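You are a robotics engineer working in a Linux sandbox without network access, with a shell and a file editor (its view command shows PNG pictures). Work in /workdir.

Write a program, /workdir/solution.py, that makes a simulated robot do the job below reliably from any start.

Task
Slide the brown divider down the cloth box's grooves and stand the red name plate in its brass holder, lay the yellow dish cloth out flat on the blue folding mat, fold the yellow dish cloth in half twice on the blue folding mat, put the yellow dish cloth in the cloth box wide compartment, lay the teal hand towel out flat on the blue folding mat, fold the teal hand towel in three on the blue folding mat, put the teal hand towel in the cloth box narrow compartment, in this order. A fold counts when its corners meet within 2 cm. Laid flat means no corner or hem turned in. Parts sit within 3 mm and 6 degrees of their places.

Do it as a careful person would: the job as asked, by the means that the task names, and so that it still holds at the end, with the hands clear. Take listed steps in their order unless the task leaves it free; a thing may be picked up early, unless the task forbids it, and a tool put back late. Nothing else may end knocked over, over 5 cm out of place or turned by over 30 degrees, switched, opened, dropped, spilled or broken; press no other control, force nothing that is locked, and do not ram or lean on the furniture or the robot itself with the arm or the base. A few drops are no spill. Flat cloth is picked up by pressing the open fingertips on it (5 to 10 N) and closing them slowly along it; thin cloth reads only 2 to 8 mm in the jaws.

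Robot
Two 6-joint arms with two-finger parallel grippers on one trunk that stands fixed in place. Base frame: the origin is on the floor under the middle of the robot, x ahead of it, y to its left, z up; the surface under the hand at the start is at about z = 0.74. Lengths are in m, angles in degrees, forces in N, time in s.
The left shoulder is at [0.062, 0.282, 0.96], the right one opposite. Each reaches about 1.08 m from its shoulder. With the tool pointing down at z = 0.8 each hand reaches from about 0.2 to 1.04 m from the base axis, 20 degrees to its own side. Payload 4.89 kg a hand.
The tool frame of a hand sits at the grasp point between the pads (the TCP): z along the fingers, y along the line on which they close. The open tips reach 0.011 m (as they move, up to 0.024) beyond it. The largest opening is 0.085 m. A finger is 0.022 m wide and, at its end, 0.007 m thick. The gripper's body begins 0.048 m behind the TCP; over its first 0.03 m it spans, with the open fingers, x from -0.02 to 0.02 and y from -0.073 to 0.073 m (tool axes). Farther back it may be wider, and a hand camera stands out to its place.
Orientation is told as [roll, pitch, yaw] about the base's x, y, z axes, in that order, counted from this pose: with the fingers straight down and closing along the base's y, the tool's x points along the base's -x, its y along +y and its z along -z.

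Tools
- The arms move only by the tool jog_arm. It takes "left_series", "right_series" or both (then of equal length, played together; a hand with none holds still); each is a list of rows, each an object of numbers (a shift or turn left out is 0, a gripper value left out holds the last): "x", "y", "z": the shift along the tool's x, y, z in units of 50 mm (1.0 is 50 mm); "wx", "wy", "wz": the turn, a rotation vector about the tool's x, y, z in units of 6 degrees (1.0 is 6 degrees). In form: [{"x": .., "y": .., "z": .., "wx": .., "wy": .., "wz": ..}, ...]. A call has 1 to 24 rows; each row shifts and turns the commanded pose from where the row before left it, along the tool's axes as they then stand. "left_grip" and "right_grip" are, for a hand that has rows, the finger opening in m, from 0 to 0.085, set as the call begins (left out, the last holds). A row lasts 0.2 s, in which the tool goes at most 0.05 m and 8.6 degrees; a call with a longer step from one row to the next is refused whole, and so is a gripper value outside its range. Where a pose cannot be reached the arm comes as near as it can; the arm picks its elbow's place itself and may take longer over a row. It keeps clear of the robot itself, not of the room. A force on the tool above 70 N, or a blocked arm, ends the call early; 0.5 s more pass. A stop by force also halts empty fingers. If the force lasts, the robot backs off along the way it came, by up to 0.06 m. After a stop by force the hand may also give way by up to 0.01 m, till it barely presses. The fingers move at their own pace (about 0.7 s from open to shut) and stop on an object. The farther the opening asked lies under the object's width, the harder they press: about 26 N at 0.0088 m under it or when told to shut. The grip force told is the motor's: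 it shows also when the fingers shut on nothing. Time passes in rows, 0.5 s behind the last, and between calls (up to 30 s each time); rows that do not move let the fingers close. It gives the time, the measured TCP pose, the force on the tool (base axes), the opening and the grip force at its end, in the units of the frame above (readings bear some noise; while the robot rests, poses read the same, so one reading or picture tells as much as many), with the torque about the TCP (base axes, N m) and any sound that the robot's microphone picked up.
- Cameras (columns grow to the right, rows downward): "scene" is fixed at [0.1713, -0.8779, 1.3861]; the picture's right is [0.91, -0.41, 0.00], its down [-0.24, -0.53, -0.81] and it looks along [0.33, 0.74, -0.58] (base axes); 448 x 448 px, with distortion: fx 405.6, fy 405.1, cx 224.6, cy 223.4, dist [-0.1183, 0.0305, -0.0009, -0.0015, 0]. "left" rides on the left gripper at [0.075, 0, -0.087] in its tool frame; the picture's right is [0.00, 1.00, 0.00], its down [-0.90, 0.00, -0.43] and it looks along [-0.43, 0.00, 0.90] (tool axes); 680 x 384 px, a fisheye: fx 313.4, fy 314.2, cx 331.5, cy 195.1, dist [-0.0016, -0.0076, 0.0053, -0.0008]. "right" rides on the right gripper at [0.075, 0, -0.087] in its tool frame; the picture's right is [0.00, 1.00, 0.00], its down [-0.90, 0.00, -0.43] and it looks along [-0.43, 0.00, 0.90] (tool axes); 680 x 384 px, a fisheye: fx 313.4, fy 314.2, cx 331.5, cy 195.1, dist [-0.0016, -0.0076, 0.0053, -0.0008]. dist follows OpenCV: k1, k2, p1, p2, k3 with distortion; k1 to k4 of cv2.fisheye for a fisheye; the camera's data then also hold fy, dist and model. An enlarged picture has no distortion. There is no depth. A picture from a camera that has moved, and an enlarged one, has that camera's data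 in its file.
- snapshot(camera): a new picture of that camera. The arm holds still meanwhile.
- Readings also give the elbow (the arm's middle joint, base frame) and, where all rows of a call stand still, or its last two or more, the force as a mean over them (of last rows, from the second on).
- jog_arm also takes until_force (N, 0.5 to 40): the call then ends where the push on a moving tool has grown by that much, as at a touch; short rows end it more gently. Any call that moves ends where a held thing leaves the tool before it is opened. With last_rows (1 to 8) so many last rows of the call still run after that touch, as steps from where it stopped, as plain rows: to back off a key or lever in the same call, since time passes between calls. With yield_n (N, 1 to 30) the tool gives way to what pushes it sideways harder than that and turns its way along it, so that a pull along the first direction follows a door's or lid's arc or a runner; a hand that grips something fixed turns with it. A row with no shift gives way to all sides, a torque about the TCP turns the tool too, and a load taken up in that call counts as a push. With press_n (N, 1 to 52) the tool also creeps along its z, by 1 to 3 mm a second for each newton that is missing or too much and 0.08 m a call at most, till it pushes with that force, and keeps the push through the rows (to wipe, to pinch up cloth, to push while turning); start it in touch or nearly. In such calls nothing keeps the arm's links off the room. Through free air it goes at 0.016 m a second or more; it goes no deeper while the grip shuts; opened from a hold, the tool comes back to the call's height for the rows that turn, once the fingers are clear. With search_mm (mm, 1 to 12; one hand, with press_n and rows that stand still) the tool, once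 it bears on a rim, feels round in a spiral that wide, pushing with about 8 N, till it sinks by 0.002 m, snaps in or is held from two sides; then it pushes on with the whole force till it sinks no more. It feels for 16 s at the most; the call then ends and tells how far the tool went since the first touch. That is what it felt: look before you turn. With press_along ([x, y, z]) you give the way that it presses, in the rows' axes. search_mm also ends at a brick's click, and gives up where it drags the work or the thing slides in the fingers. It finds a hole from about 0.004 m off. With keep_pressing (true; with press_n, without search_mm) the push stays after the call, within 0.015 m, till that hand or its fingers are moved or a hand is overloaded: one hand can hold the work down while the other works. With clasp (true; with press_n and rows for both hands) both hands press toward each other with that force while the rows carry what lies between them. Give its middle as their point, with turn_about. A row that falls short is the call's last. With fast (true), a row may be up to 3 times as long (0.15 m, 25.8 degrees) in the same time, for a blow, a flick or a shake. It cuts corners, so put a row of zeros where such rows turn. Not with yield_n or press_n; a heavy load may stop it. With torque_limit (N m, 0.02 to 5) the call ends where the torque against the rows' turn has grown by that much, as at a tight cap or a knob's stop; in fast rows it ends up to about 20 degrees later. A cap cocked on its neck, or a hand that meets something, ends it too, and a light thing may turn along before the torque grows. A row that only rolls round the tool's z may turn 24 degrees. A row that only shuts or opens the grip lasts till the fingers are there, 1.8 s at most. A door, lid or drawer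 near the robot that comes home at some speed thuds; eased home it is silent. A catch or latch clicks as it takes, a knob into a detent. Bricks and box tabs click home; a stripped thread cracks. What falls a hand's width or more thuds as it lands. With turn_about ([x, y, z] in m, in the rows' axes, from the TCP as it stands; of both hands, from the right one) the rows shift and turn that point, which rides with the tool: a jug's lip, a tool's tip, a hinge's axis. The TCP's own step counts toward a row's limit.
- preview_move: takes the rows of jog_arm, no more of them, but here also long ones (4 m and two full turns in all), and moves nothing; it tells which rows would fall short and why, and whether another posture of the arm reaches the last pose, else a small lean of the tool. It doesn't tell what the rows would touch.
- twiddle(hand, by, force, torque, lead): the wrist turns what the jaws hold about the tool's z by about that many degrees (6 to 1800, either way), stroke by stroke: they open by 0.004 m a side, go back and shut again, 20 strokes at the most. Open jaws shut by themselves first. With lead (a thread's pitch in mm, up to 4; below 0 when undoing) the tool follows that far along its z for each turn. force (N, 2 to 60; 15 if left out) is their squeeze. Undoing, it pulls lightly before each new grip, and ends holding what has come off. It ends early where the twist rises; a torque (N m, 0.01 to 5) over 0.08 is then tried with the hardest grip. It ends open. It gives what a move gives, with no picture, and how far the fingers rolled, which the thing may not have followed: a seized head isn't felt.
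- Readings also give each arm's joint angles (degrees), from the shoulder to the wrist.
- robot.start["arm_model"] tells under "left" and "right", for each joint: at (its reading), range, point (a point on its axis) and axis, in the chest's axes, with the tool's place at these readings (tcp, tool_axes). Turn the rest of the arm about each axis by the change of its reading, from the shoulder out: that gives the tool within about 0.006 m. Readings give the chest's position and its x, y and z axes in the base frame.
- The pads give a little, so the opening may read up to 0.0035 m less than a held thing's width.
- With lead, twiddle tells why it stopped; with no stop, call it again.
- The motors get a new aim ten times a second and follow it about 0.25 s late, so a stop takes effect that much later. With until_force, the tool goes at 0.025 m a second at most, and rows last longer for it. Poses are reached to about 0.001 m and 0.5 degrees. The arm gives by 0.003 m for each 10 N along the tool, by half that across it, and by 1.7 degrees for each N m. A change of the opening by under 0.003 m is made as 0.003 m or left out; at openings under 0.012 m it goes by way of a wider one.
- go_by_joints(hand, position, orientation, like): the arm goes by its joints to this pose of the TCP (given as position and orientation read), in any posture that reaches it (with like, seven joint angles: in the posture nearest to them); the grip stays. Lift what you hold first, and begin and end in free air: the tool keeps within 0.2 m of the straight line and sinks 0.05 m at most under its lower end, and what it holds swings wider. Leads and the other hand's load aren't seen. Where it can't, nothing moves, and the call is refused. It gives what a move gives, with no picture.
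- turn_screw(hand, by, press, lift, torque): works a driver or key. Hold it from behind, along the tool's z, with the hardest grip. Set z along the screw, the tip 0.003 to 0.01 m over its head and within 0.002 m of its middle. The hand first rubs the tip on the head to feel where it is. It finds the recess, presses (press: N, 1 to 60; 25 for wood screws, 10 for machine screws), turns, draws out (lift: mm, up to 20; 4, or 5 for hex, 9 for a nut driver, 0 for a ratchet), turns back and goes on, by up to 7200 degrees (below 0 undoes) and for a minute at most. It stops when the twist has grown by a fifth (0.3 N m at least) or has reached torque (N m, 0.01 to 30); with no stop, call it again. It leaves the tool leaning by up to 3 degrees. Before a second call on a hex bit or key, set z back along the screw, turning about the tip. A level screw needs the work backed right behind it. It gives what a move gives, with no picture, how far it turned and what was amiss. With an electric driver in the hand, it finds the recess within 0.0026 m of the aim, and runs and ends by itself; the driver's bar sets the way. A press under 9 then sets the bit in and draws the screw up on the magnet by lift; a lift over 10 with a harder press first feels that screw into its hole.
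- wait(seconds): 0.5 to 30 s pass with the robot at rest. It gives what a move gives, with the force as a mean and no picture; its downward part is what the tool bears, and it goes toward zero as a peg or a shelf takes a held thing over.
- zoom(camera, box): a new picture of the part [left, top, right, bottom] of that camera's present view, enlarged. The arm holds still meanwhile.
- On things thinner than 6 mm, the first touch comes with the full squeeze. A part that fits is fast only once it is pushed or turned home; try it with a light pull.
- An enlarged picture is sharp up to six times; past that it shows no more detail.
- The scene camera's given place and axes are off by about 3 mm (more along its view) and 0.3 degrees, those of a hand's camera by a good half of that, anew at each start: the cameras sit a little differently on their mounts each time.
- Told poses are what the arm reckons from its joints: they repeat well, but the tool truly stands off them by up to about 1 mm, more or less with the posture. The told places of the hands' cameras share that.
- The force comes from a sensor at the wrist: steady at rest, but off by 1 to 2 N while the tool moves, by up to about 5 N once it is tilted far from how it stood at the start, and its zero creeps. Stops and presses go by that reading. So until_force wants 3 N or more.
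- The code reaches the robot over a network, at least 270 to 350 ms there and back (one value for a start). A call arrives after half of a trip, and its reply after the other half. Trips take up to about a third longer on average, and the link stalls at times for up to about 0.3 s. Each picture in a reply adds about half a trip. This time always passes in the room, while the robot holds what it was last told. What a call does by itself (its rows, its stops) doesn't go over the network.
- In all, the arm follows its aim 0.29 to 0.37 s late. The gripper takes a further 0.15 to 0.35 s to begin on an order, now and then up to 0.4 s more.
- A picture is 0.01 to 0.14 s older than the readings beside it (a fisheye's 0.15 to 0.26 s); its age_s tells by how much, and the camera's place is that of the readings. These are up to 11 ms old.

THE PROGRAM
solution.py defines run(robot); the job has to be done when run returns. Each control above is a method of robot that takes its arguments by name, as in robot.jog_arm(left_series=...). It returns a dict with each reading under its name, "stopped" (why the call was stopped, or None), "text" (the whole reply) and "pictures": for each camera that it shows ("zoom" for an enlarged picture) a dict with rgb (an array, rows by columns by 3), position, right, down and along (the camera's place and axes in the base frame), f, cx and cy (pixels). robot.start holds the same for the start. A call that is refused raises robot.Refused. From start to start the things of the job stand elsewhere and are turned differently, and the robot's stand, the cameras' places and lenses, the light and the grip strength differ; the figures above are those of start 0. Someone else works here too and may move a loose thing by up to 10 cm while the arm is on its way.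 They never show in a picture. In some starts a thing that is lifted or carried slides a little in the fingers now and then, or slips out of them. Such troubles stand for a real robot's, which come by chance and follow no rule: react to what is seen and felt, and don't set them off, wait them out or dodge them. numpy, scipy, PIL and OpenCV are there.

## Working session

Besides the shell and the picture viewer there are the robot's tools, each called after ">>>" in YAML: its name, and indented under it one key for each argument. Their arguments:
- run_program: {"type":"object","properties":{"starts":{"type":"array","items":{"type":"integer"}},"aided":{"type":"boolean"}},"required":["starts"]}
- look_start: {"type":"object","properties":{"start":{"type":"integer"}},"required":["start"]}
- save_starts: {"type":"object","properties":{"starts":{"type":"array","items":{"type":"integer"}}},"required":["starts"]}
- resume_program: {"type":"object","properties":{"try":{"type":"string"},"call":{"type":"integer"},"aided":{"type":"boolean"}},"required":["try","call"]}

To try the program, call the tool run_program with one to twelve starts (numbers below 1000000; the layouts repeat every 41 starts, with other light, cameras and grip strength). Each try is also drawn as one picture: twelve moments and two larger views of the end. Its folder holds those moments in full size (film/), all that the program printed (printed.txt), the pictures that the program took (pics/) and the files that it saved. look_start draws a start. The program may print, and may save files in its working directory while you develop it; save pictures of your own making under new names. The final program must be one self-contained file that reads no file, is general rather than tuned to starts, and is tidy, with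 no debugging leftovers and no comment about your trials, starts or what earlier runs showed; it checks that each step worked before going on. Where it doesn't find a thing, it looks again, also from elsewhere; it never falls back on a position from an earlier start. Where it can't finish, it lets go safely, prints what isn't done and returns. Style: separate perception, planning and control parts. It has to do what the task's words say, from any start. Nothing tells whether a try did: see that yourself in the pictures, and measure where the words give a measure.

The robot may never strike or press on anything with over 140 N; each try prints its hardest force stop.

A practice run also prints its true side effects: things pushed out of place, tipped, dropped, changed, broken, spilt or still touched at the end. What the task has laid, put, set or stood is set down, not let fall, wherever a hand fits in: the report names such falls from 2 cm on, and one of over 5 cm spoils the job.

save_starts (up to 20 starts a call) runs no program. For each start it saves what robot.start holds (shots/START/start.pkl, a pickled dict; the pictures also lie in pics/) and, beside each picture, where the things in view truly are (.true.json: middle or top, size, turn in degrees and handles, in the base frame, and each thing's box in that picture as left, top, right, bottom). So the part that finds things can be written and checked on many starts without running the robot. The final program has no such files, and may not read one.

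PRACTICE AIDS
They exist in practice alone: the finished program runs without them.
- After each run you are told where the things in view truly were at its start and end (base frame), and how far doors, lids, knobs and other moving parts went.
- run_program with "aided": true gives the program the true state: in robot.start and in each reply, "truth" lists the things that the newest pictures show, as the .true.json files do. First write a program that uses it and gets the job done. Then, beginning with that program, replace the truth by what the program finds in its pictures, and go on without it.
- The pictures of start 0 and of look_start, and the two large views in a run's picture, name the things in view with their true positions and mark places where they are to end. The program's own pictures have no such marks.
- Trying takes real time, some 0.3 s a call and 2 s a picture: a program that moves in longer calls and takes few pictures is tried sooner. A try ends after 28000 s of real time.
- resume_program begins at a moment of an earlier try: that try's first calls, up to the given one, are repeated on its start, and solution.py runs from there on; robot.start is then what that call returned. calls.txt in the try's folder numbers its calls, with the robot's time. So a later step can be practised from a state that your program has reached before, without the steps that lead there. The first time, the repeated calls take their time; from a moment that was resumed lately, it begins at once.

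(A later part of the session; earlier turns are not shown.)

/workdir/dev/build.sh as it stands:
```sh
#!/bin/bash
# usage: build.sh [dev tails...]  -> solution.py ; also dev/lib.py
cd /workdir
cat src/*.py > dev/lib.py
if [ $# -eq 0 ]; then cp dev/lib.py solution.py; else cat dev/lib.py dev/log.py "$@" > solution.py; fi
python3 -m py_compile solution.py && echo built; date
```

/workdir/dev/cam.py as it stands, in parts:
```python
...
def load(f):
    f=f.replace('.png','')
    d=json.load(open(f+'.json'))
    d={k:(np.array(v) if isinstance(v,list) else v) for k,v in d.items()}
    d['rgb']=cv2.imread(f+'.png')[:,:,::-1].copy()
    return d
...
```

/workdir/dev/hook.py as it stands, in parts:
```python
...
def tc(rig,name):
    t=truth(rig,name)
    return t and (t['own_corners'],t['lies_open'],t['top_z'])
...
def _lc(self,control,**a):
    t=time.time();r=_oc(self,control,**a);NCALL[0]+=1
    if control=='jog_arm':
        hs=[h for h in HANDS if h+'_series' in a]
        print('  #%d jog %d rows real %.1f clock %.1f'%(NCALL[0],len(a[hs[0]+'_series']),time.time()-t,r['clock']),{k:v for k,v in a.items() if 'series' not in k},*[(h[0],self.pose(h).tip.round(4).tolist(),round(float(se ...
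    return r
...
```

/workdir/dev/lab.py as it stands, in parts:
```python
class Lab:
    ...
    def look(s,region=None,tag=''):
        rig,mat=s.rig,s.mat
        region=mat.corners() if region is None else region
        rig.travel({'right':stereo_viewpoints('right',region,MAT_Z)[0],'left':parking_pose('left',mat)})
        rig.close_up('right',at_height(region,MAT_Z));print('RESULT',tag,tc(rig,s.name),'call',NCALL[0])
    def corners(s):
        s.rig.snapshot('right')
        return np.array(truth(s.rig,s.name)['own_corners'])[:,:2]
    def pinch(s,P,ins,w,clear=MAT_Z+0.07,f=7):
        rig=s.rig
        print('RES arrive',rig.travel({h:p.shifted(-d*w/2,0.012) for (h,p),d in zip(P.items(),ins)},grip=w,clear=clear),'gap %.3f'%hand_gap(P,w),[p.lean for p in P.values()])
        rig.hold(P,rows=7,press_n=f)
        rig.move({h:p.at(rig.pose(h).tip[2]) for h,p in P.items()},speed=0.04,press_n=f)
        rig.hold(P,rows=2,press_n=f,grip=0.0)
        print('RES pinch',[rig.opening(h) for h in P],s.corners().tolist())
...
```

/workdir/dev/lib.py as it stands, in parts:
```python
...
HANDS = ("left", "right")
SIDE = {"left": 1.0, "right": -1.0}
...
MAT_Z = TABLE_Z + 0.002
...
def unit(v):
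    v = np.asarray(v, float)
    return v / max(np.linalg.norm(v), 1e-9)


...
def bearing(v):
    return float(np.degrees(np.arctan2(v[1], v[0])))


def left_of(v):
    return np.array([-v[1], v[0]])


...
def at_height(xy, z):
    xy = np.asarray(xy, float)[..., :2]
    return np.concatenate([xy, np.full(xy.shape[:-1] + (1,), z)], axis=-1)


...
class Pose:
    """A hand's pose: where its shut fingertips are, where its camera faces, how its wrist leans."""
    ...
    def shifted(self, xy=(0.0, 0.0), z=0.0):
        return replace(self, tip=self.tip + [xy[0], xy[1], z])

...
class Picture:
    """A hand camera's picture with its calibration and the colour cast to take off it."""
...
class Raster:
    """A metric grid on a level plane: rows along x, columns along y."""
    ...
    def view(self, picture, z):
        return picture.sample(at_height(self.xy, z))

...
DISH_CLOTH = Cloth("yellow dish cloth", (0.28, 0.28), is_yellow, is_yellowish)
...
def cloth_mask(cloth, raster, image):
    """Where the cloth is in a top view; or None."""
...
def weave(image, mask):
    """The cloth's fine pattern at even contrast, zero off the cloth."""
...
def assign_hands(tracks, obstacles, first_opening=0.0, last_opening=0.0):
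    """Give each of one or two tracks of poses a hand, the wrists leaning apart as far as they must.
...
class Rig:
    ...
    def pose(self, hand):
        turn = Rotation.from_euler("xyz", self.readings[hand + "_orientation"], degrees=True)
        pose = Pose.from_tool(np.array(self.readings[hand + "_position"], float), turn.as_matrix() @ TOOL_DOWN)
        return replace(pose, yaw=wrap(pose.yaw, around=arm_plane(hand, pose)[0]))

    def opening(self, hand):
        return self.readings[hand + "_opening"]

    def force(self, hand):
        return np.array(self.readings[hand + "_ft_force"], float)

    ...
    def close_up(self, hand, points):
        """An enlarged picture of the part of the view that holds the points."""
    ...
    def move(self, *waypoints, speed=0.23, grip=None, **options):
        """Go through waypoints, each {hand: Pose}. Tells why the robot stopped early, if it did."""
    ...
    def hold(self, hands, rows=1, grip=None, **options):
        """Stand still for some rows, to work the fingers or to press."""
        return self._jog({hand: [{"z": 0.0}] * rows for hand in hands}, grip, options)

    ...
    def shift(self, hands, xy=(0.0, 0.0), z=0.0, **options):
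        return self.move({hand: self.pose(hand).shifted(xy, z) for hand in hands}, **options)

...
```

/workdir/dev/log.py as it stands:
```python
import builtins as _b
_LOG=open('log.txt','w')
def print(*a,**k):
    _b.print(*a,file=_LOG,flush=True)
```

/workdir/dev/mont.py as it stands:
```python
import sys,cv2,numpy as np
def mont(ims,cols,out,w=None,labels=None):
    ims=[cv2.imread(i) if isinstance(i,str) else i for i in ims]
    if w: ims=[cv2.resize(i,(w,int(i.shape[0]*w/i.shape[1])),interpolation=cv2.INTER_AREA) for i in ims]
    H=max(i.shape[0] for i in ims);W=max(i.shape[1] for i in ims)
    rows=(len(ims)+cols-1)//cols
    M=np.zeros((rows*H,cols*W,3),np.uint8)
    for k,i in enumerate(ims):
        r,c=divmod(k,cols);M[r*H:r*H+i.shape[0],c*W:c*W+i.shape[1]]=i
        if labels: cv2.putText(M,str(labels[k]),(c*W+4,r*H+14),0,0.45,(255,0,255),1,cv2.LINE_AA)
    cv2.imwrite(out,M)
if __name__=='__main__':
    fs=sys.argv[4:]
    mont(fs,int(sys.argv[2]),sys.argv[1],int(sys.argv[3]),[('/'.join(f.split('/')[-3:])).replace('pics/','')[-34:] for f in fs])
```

View /tmp/m.png

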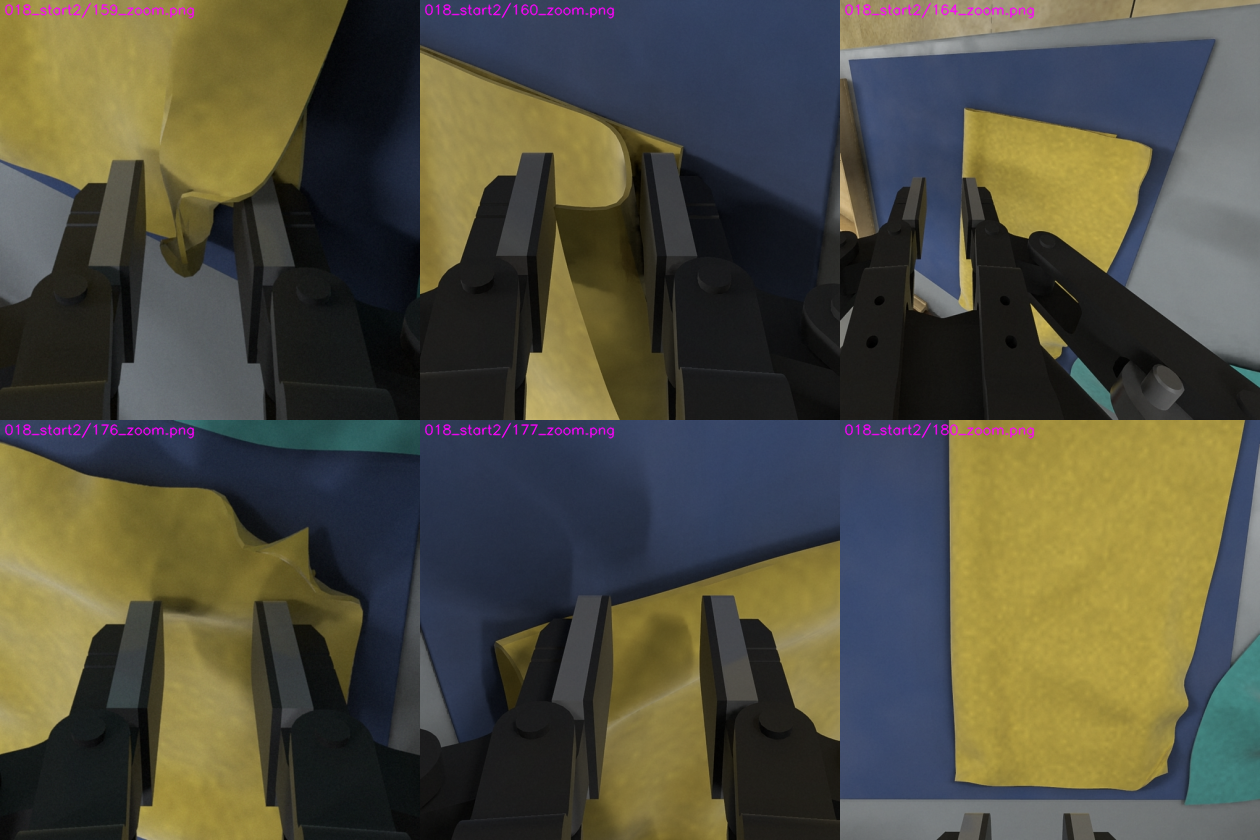

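```bash
cd /workdir && grep -n "#14" runs/018_start2/log.txt | cut -c200-900; sed -i 's/def pinch(s,P,ins,w,clear=MAT_Z+0.07,f=7):/def pinch(s,P,ins,w,clear=MAT_Z+0.07,f=7,g=0.0):/; s/rig.hold(P,rows=2,press_n=f,grip=0.0)/rig.hold(P,rows=2,press_n=f,grip=g)/' dev/lab.py && sed -i "s/r\[h+'_opening'\]) for h/r[h+'_opening'],r[h+'_grasp_force']) for h/" dev/hook.py && cat > dev/t8.py <<'EOF'
@guarded
def run(robot):
    L=Lab(robot,[0.67,-0.08]);rig=L.rig
    for g in (0.006,0.0045,0.003):
        C=L.corners()
        u=unit(C[3]-C[0]);n=-left_of(u)
        path=assign_hands([[Pose(at_height(p+0.026*n,MAT_Z+0.002),bearing(u))]*2 for p in (C[3]-0.012*u,C[0]+0.012*u)],L.obst,0.03,0.02)
        L.pinch(path[0],[n,n],0.032,g=g)
        rig.shift(HANDS,xy=n*0.01,z=0.05)
        print('RES up',g,L.corners().tolist(),[(rig.opening(h),rig.readings[h+'_grasp_force']) for h in HANDS])
        for h in HANDS: rig.close_up(h,rig.pose(h).tip+np.array([[.02,.02,0],[-.02,-.02,0],[.02,-.02,0],[-.02,.02,0]]))
        rig.move({h:rig.pose(h).shifted(SIDE[h]*0.012*u) for h in HANDS},speed=0.01,until_force=3)
        print('RES pull',tc(rig,'yellow'),[(rig.opening(h),rig.force(h)) for h in HANDS])
        rig.move({h:p.shifted(z=0.002) for h,p in path[0].items()},speed=0.1)
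        rig.hold(HANDS,rows=1,grip=0.02)
        rig.shift(HANDS,xy=-n*0.03,z=0.01,speed=0.1)
    L.look(tag='end')
EOF
dev/build.sh dev/hook.py dev/lab.py dev/t8.py
```

```text
topped in row 6 (left hand): the arm was blocked; the commanded pose is now the measured one ['the left forearm leant on something, up to 19 N', 'stops so far: 1']
built
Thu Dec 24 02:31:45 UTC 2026
```

>>> resume_program:
  try: "runs/016_start2"
  call: 112
  aided: true

```text
start 2: the program ran to its end; ended at 323 s after 45 calls; force stops 0; side effects: none; picture: runs/019_start2/film.png
truly, at the start (base frame, m): brown divider middle [0.935, -0.202, 0.768], turned -84.0 degrees; red name plate middle [0.994, -0.196, 0.781], turned -84.0 degrees; yellow dish cloth middle [0.603, 0.25, 0.759], its own corners [[0.589, 0.253, 0.741], [0.593, 0.186, 0.741], [0.683, 0.245, 0.741], [0.572, 0.336, 0.741]], 21% lying open; blue folding mat top [0.67, -0.08, 0.742], turned -90.0 degrees; cloth box wide compartment top [0.738, -0.43, 0.746], turned -90.0 degrees; teal hand towel middle [0.812, 0.205, 0.752], its own corners [[0.891, 0.285, 0.773], [0.884, 0.178, 0.741], [0.848, 0.086, 0.743], [0.694, 0.232, 0.742]], 44% lying open; cloth box narrow compartment top [0.584, -0.43, 0.746], turned -90.0 degrees; cloth box middle [0.685, -0.43, 0.758], turned -90.0 degrees
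truly, at the end (base frame, m): brown divider middle [0.935, -0.202, 0.768], turned -84.0 degrees; red name plate middle [0.994, -0.196, 0.781], turned -84.0 degrees; yellow dish cloth middle [0.677, -0.086, 0.746], its own corners [[0.571, -0.218, 0.749], [0.8, -0.211, 0.752], [0.814, 0.05, 0.754], [0.548, 0.044, 0.743]], 89% lying open; blue folding mat top [0.67, -0.08, 0.742], turned -90.0 degrees; cloth box wide compartment top [0.738, -0.43, 0.746], turned -90.0 degrees; teal hand towel middle [0.812, 0.205, 0.752], its own corners [[0.891, 0.285, 0.773], [0.884, 0.178, 0.741], [0.848, 0.086, 0.743], [0.692, 0.231, 0.742]], 45% lying open; cloth box narrow compartment top [0.584, -0.43, 0.746], turned -90.0 degrees; slotted rest middle [0.964, -0.199, 0.749], turned -84.0 degrees
```

```bash
cd /workdir; R=$(ls -d runs/* | tail -1); grep -E "RES|until|grip': 0.00" $R/log.txt | cut -c1-300; python3 dev/mont.py /tmp/m.png 4 330 $(ls $R/pics/*zoom.png | tail -7)
```

```text
RES arrive True gap 0.180 [array([0., 0.]), array([0., 0.])]
  #5 jog 2 rows real 8.1 clock 263.6 {'left_grip': 0.006, 'right_grip': 0.006, 'press_n': 7} ('l', [0.5791, 0.0605, 0.7436], -93.3, [0.0, 0.1], [0.3, -0.1, 6.6], 0.0056, 0.1) ('r', [0.5652, -0.2015, 0.7429], 87.1, [-0.0, -0.0], [-0.2, -0.5, 9.5], 0.0052, 0.1)  
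RES pinch [0.0056, 0.0052] [[0.565, -0.214], [0.809, -0.208], [0.823, 0.048], [0.58, 0.07]]
RES up 0.006 [[0.543, -0.212], [0.809, -0.208], [0.823, 0.048], [0.56, 0.072]] [(0.0056, 0.0), (0.0052, 0.1)]
  #12 jog 6 rows real 2.1 clock 269.8 {'until_force': 3} ('l', [0.5896, 0.0718, 0.7898], -93.3, [0.4, -0.0], [-0.3, -0.3, 0.0], 0.0056, 0.0) ('r', [0.5728, -0.2133, 0.7892], 87.1, [0.4, 0.1], [0.2, 0.3, -0.1], 0.0052, 0.1)  
RES pull ([[0.543, -0.212, 0.743], [0.809, -0.208, 0.75], [0.823, 0.048, 0.756], [0.56, 0.072, 0.743]], 0.96, 0.758) [(0.0056, array([-0.3, -0.3,  0. ])), (0.0052, array([ 0.2,  0.3, -0.1]))]
RES arrive True gap 0.176 [array([0., 0.]), array([0., 0.])]
  #20 jog 2 rows real 7.9 clock 284.4 {'left_grip': 0.0045, 'right_grip': 0.0045, 'press_n': 7} ('l', [0.5757, 0.058, 0.7436], -92.3, [-0.0, -0.0], [3.8, -0.3, 7.5], 0.0049, 2.3) ('r', [0.5639, -0.1998, 0.7431], 87.7, [-0.1, 0.2], [0.0, 0.0, 6.9], 0.004, 0.1)  
RES pinch [0.0049, 0.004] [[0.563, -0.212], [0.808, -0.208], [0.824, 0.05], [0.575, 0.07]]
RES up 0.0045 [[0.572, -0.213], [0.808, -0.208], [0.824, 0.049], [0.583, 0.07]] [(0.0043, 0.1), (0.004, 0.2)]
  #26 jog 6 rows real 5.6 clock 290.0 {'until_force': 3} ('l', [0.584, 0.0695, 0.79], -92.3, [0.3, -0.0], [-0.1, -0.1, -0.1], 0.0043, 0.0) ('r', [0.5726, -0.2125, 0.7901], 87.7, [0.2, 0.1], [0.1, 0.4, 0.1], 0.004, 0.5) stopped in row 6 (left hand): the held thing left the tool; the commanded pose is
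RES pull ([[0.572, -0.224, 0.789], [0.809, -0.208, 0.75], [0.824, 0.05, 0.755], [0.545, 0.057, 0.743]], 0.94, 0.803) [(0.0043, array([-0.1, -0.1, -0.1])), (0.004, array([0.1, 0.4, 0.1]))]
RES arrive True gap 0.166 [array([0., 0.]), array([0., 0.])]
  #34 jog 2 rows real 10.3 clock 305.5 {'left_grip': 0.003, 'right_grip': 0.003, 'press_n': 7} ('l', [0.567, 0.045, 0.743], -86.6, [0.3, 0.0], [-0.1, 1.3, 6.5], 0.0128, 0.1) ('r', [0.5829, -0.2005, 0.7439], 93.5, [0.1, -0.4], [0.7, 4.0, 6.5], 0.0036, 11.4)  
RES pinch [0.0128, 0.0036] [[0.585, -0.218], [0.808, -0.208], [0.822, 0.053], [0.566, 0.057]]
RES up 0.003 [[0.595, -0.218], [0.808, -0.208], [0.822, 0.052], [0.575, 0.058]] [(0.0032, 1.3), (0.0032, 11.3)]
  #40 jog 6 rows real 6.8 clock 312.0 {'until_force': 3} ('l', [0.5755, 0.0576, 0.7902], -86.6, [0.5, -0.3], [0.2, -1.4, -0.1], 0.0029, 0.5) ('r', [0.5938, -0.2138, 0.7911], 93.4, [0.2, -0.2], [0.1, 1.8, -0.1], 0.0032, 11.0)  
RES pull ([[0.596, -0.231, 0.788], [0.809, -0.208, 0.75], [0.814, 0.05, 0.754], [0.575, 0.054, 0.789]], 0.82, 0.803) [(0.0029, array([ 0.2, -1.4, -0.1])), (0.0032, array([ 0.1,  1.8, -0.1]))]
RESULT end ([[0.571, -0.218, 0.749], [0.8, -0.211, 0.752], [0.814, 0.05, 0.754], [0.548, 0.044, 0.743]], 0.89, 0.764) call 45
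```

View /tmp/m.png

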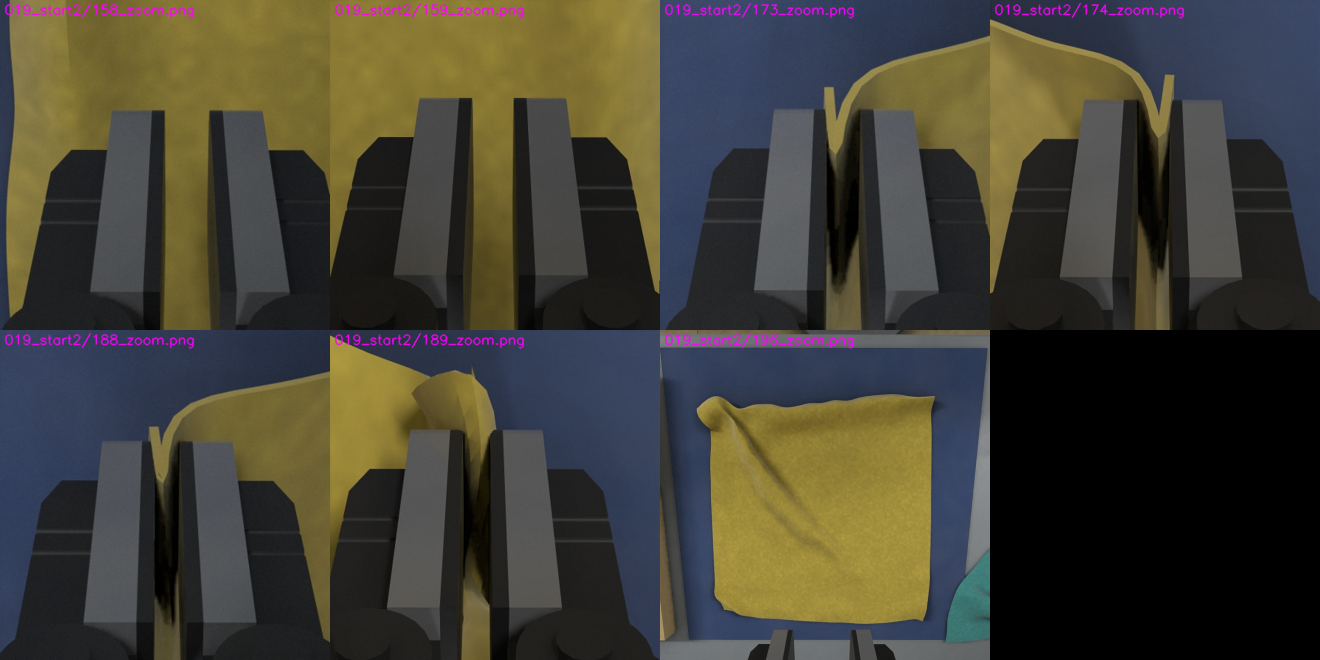

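```bash
cd /workdir && cat dev/cam.py | head -8; cat > /tmp/tx.py <<'EOF'
import sys,json;sys.path.insert(0,'dev')
from lib import *
def P(f):
    d=json.load(open(f+'.json'));d['rgb']=cv2.imread(f+'.png')[:,:,::-1];return Picture(d)
a=P('runs/016_start2/pics/145_zoom');b=P('runs/018_start2/pics/180_zoom')
ra=Raster([[0.5,-0.25],[0.86,0.11]],0.0007)
W=[]
for p,z in ((a,0.7435),(b,0.746)):
    im=ra.view(p,z);m=cloth_mask(DISH_CLOTH,ra,im);W.append(weave(im,m))
for x,y in ((0.65,0.0),(0.7,0.03),(0.78,0.0),(0.78,0.03),(0.66,-0.03)):
    r,c=((np.array([x,y])-ra.origin)/ra.step).astype(int)
    best=[]
    for ang in range(-14,15,2):
        M=cv2.getRotationMatrix2D((float(c),float(r)),ang,1)
        t=cv2.warpAffine(W[1],M,W[1].shape[::-1])[r-20:r+21,c-20:c+21][:,::-1].copy()
        s=cv2.matchTemplate(W[0],t,cv2.TM_CCORR)/(t**2).sum()
        i=np.unravel_index(s.argmax(),s.shape);best.append((round(float(s.max()),2),ang,(ra.origin+(np.array(i)+20)*ra.step).round(3).tolist()))
    print((x,y),sorted(best)[::-1][:2],sorted(best)[0])
t=W[0][230:290,230:290];s=cv2.matchTemplate(W[0],t,cv2.TM_CCORR)/(t**2).sum()
pk=(s==ndimage.maximum_filter(s,15))&(s>0.3);print([(((np.array(i)-230)*0.7).tolist(),round(float(s[tuple(i)]),2)) for i in np.argwhere(pk)])
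EOF
python3 /tmp/tx.py
```

```text
import json,cv2,numpy as np
def load(f):
    f=f.replace('.png','')
    d=json.load(open(f+'.json'))
    d={k:(np.array(v) if isinstance(v,list) else v) for k,v in d.items()}
    d['rgb']=cv2.imread(f+'.png')[:,:,::-1].copy()
    return d
def project(c,P):
(0.65, 0.0) [(0.4, 4, [0.627, -0.097]), (0.4, 2, [0.627, -0.097])] (0.34, 12, [0.634, -0.099])
(0.7, 0.03) [(0.44, 8, [0.604, -0.046]), (0.43, 6, [0.604, -0.046])] (0.33, 0, [0.781, -0.095])
(0.78, 0.0) [(0.37, 4, [0.755, -0.128]), (0.36, 6, [0.755, -0.128])] (0.31, 14, [0.75, -0.1])
(0.78, 0.03) [(0.34, 8, [0.59, -0.204]), (0.33, 10, [0.589, -0.204])] (0.31, 0, [0.683, -0.125])
(0.66, -0.03) [(0.41, 8, [0.593, -0.081]), (0.4, 10, [0.593, -0.081])] (0.33, -4, [0.703, -0.057])
[([0.0, 0.0], 1.0)]
```

```bash
cd /workdir && sed -i '/^for x,y/,$d' /tmp/tx.py && cat >> /tmp/tx.py <<'EOF'
for x,y in ((0.7,0.02),(0.72,-0.02),(0.78,0.0),(0.78,0.03)):
    r,c=((np.array([x,y])-ra.origin)/ra.step).astype(int)
    best=[]
    for fl in (1,-1):
      for ang in [a+b for a in (0,90,180,270) for b in range(-12,13,3)]:
        M=cv2.getRotationMatrix2D((float(c),float(r)),ang,1)
        t=cv2.warpAffine(W[1],M,W[1].shape[::-1])[r-28:r+29,c-28:c+29][:,::fl].copy()
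        s=cv2.matchTemplate(W[0],t,cv2.TM_CCORR)/(t**2).sum()
        i=np.unravel_index(s.argmax(),s.shape);best.append((round(float(s.max()),2),fl,ang,(ra.origin+(np.array(i)+28)*ra.step).round(3).tolist()))
    print((x,y),sorted(best)[::-1][:3])
EOF
python3 /tmp/tx.py
```

```text
(0.7, 0.02) [(0.3, 1, 9, [0.604, -0.164]), (0.29, -1, 258, [0.608, -0.139]), (0.29, -1, 174, [0.686, -0.151])]
(0.72, -0.02) [(0.29, -1, 9, [0.57, 0.05]), (0.28, 1, 264, [0.793, -0.096]), (0.28, -1, 12, [0.57, 0.05])]
(0.78, 0.0) [(0.31, 1, 279, [0.626, -0.1]), (0.3, -1, 282, [0.739, -0.187]), (0.29, 1, 261, [0.784, -0.045])]
(0.78, 0.03) [(0.3, 1, 87, [0.602, -0.064]), (0.29, 1, 9, [0.597, -0.164]), (0.28, 1, 84, [0.602, -0.064])]
```

```bash
cd /workdir && cat > /tmp/d.py <<'EOF'
import json,glob,numpy as np
D={'y':[],'t':[]};M=set();near=[]
for s in range(41):
    T={}
    for f in glob.glob(f'shots/{s}/pics/*.true.json'):
        j=json.load(open(f))
        for t in (j if isinstance(j,list) else j.get('things',[])): T[t['name']]=t
    m=[t for n,t in T.items() if n.startswith('blue')]
    if m: mc=np.array(m[0].get('top',m[0].get('centre'))[:2]);M.add((tuple(mc.round(2).tolist()),s))
    for n,t in T.items():
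        if 'own_corners' in t:
            C=np.array(t['own_corners']);D[n[0]].append([np.linalg.norm(C[i]-C[(i+1)%4]) for i in range(4)]+[np.linalg.norm(C[0]-C[2]),np.linalg.norm(C[1]-C[3]),t['lies_open']])
            if m and n[0]=='t': near.append(round((C[:,1]-mc[1]).min(),3))
for k in D: print(k,np.sort(D[k],axis=0)[-3:].round(3))
print(sorted(M));print(sorted(near)[:8])
EOF
python3 /tmp/d.py
```

```text
y [[0.092 0.13  0.16  0.108 0.11  0.183 0.28 ]
 [0.094 0.132 0.161 0.109 0.119 0.185 0.29 ]
 [0.1   0.137 0.162 0.111 0.125 0.186 0.29 ]]
t [[0.15  0.135 0.213 0.237 0.266 0.224 0.52 ]
 [0.154 0.135 0.218 0.237 0.267 0.227 0.52 ]
 [0.154 0.138 0.222 0.238 0.268 0.232 0.54 ]]
[((0.52, -0.13), 1), ((0.52, -0.08), 7), ((0.52, -0.08), 11), ((0.52, -0.08), 34), ((0.52, -0.03), 0), ((0.52, -0.03), 22), ((0.52, -0.03), 35), ((0.52, 0.02), 6), ((0.52, 0.02), 8), ((0.52, 0.02), 24), ((0.52, 0.02), 39), ((0.57, -0.13), 12), ((0.57, -0.08), 28), ((0.57, -0.08), 32), ((0.57, -0.08), 37), ((0.57, -0.03), 4), ((0.57, -0.03), 16), ((0.57, -0.03), 21), ((0.57, 0.02), 14), ((0.57, 0.02), 19), ((0.57, 0.02), 25), ((0.57, 0.02), 26), ((0.57, 0.02), 31), ((0.57, 0.07), 9), ((0.62, -0.13), 3), ((0.62, -0.13), 10), ((0.62, -0.13), 23), ((0.62, -0.13), 36), ((0.62, -0.08), 18), ((0.62, -0.03), 13), ((0.62, -0.03), 33), ((0.67, -0.13), 17), ((0.67, -0.08), 2), ((0.67, -0.08), 29), ((0.67, -0.08), 30), ((0.67, -0.03), 38), ((0.67, 0.02), 5), ((0.67, 0.02), 15), ((0.67, 0.02), 20), ((0.67, 0.02), 27), ((0.67, 0.02), 40)]
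[np.float64(0.143), np.float64(0.143), np.float64(0.148), np.float64(0.154), np.float64(0.158), np.float64(0.159), np.float64(0.161), np.float64(0.164)]
```

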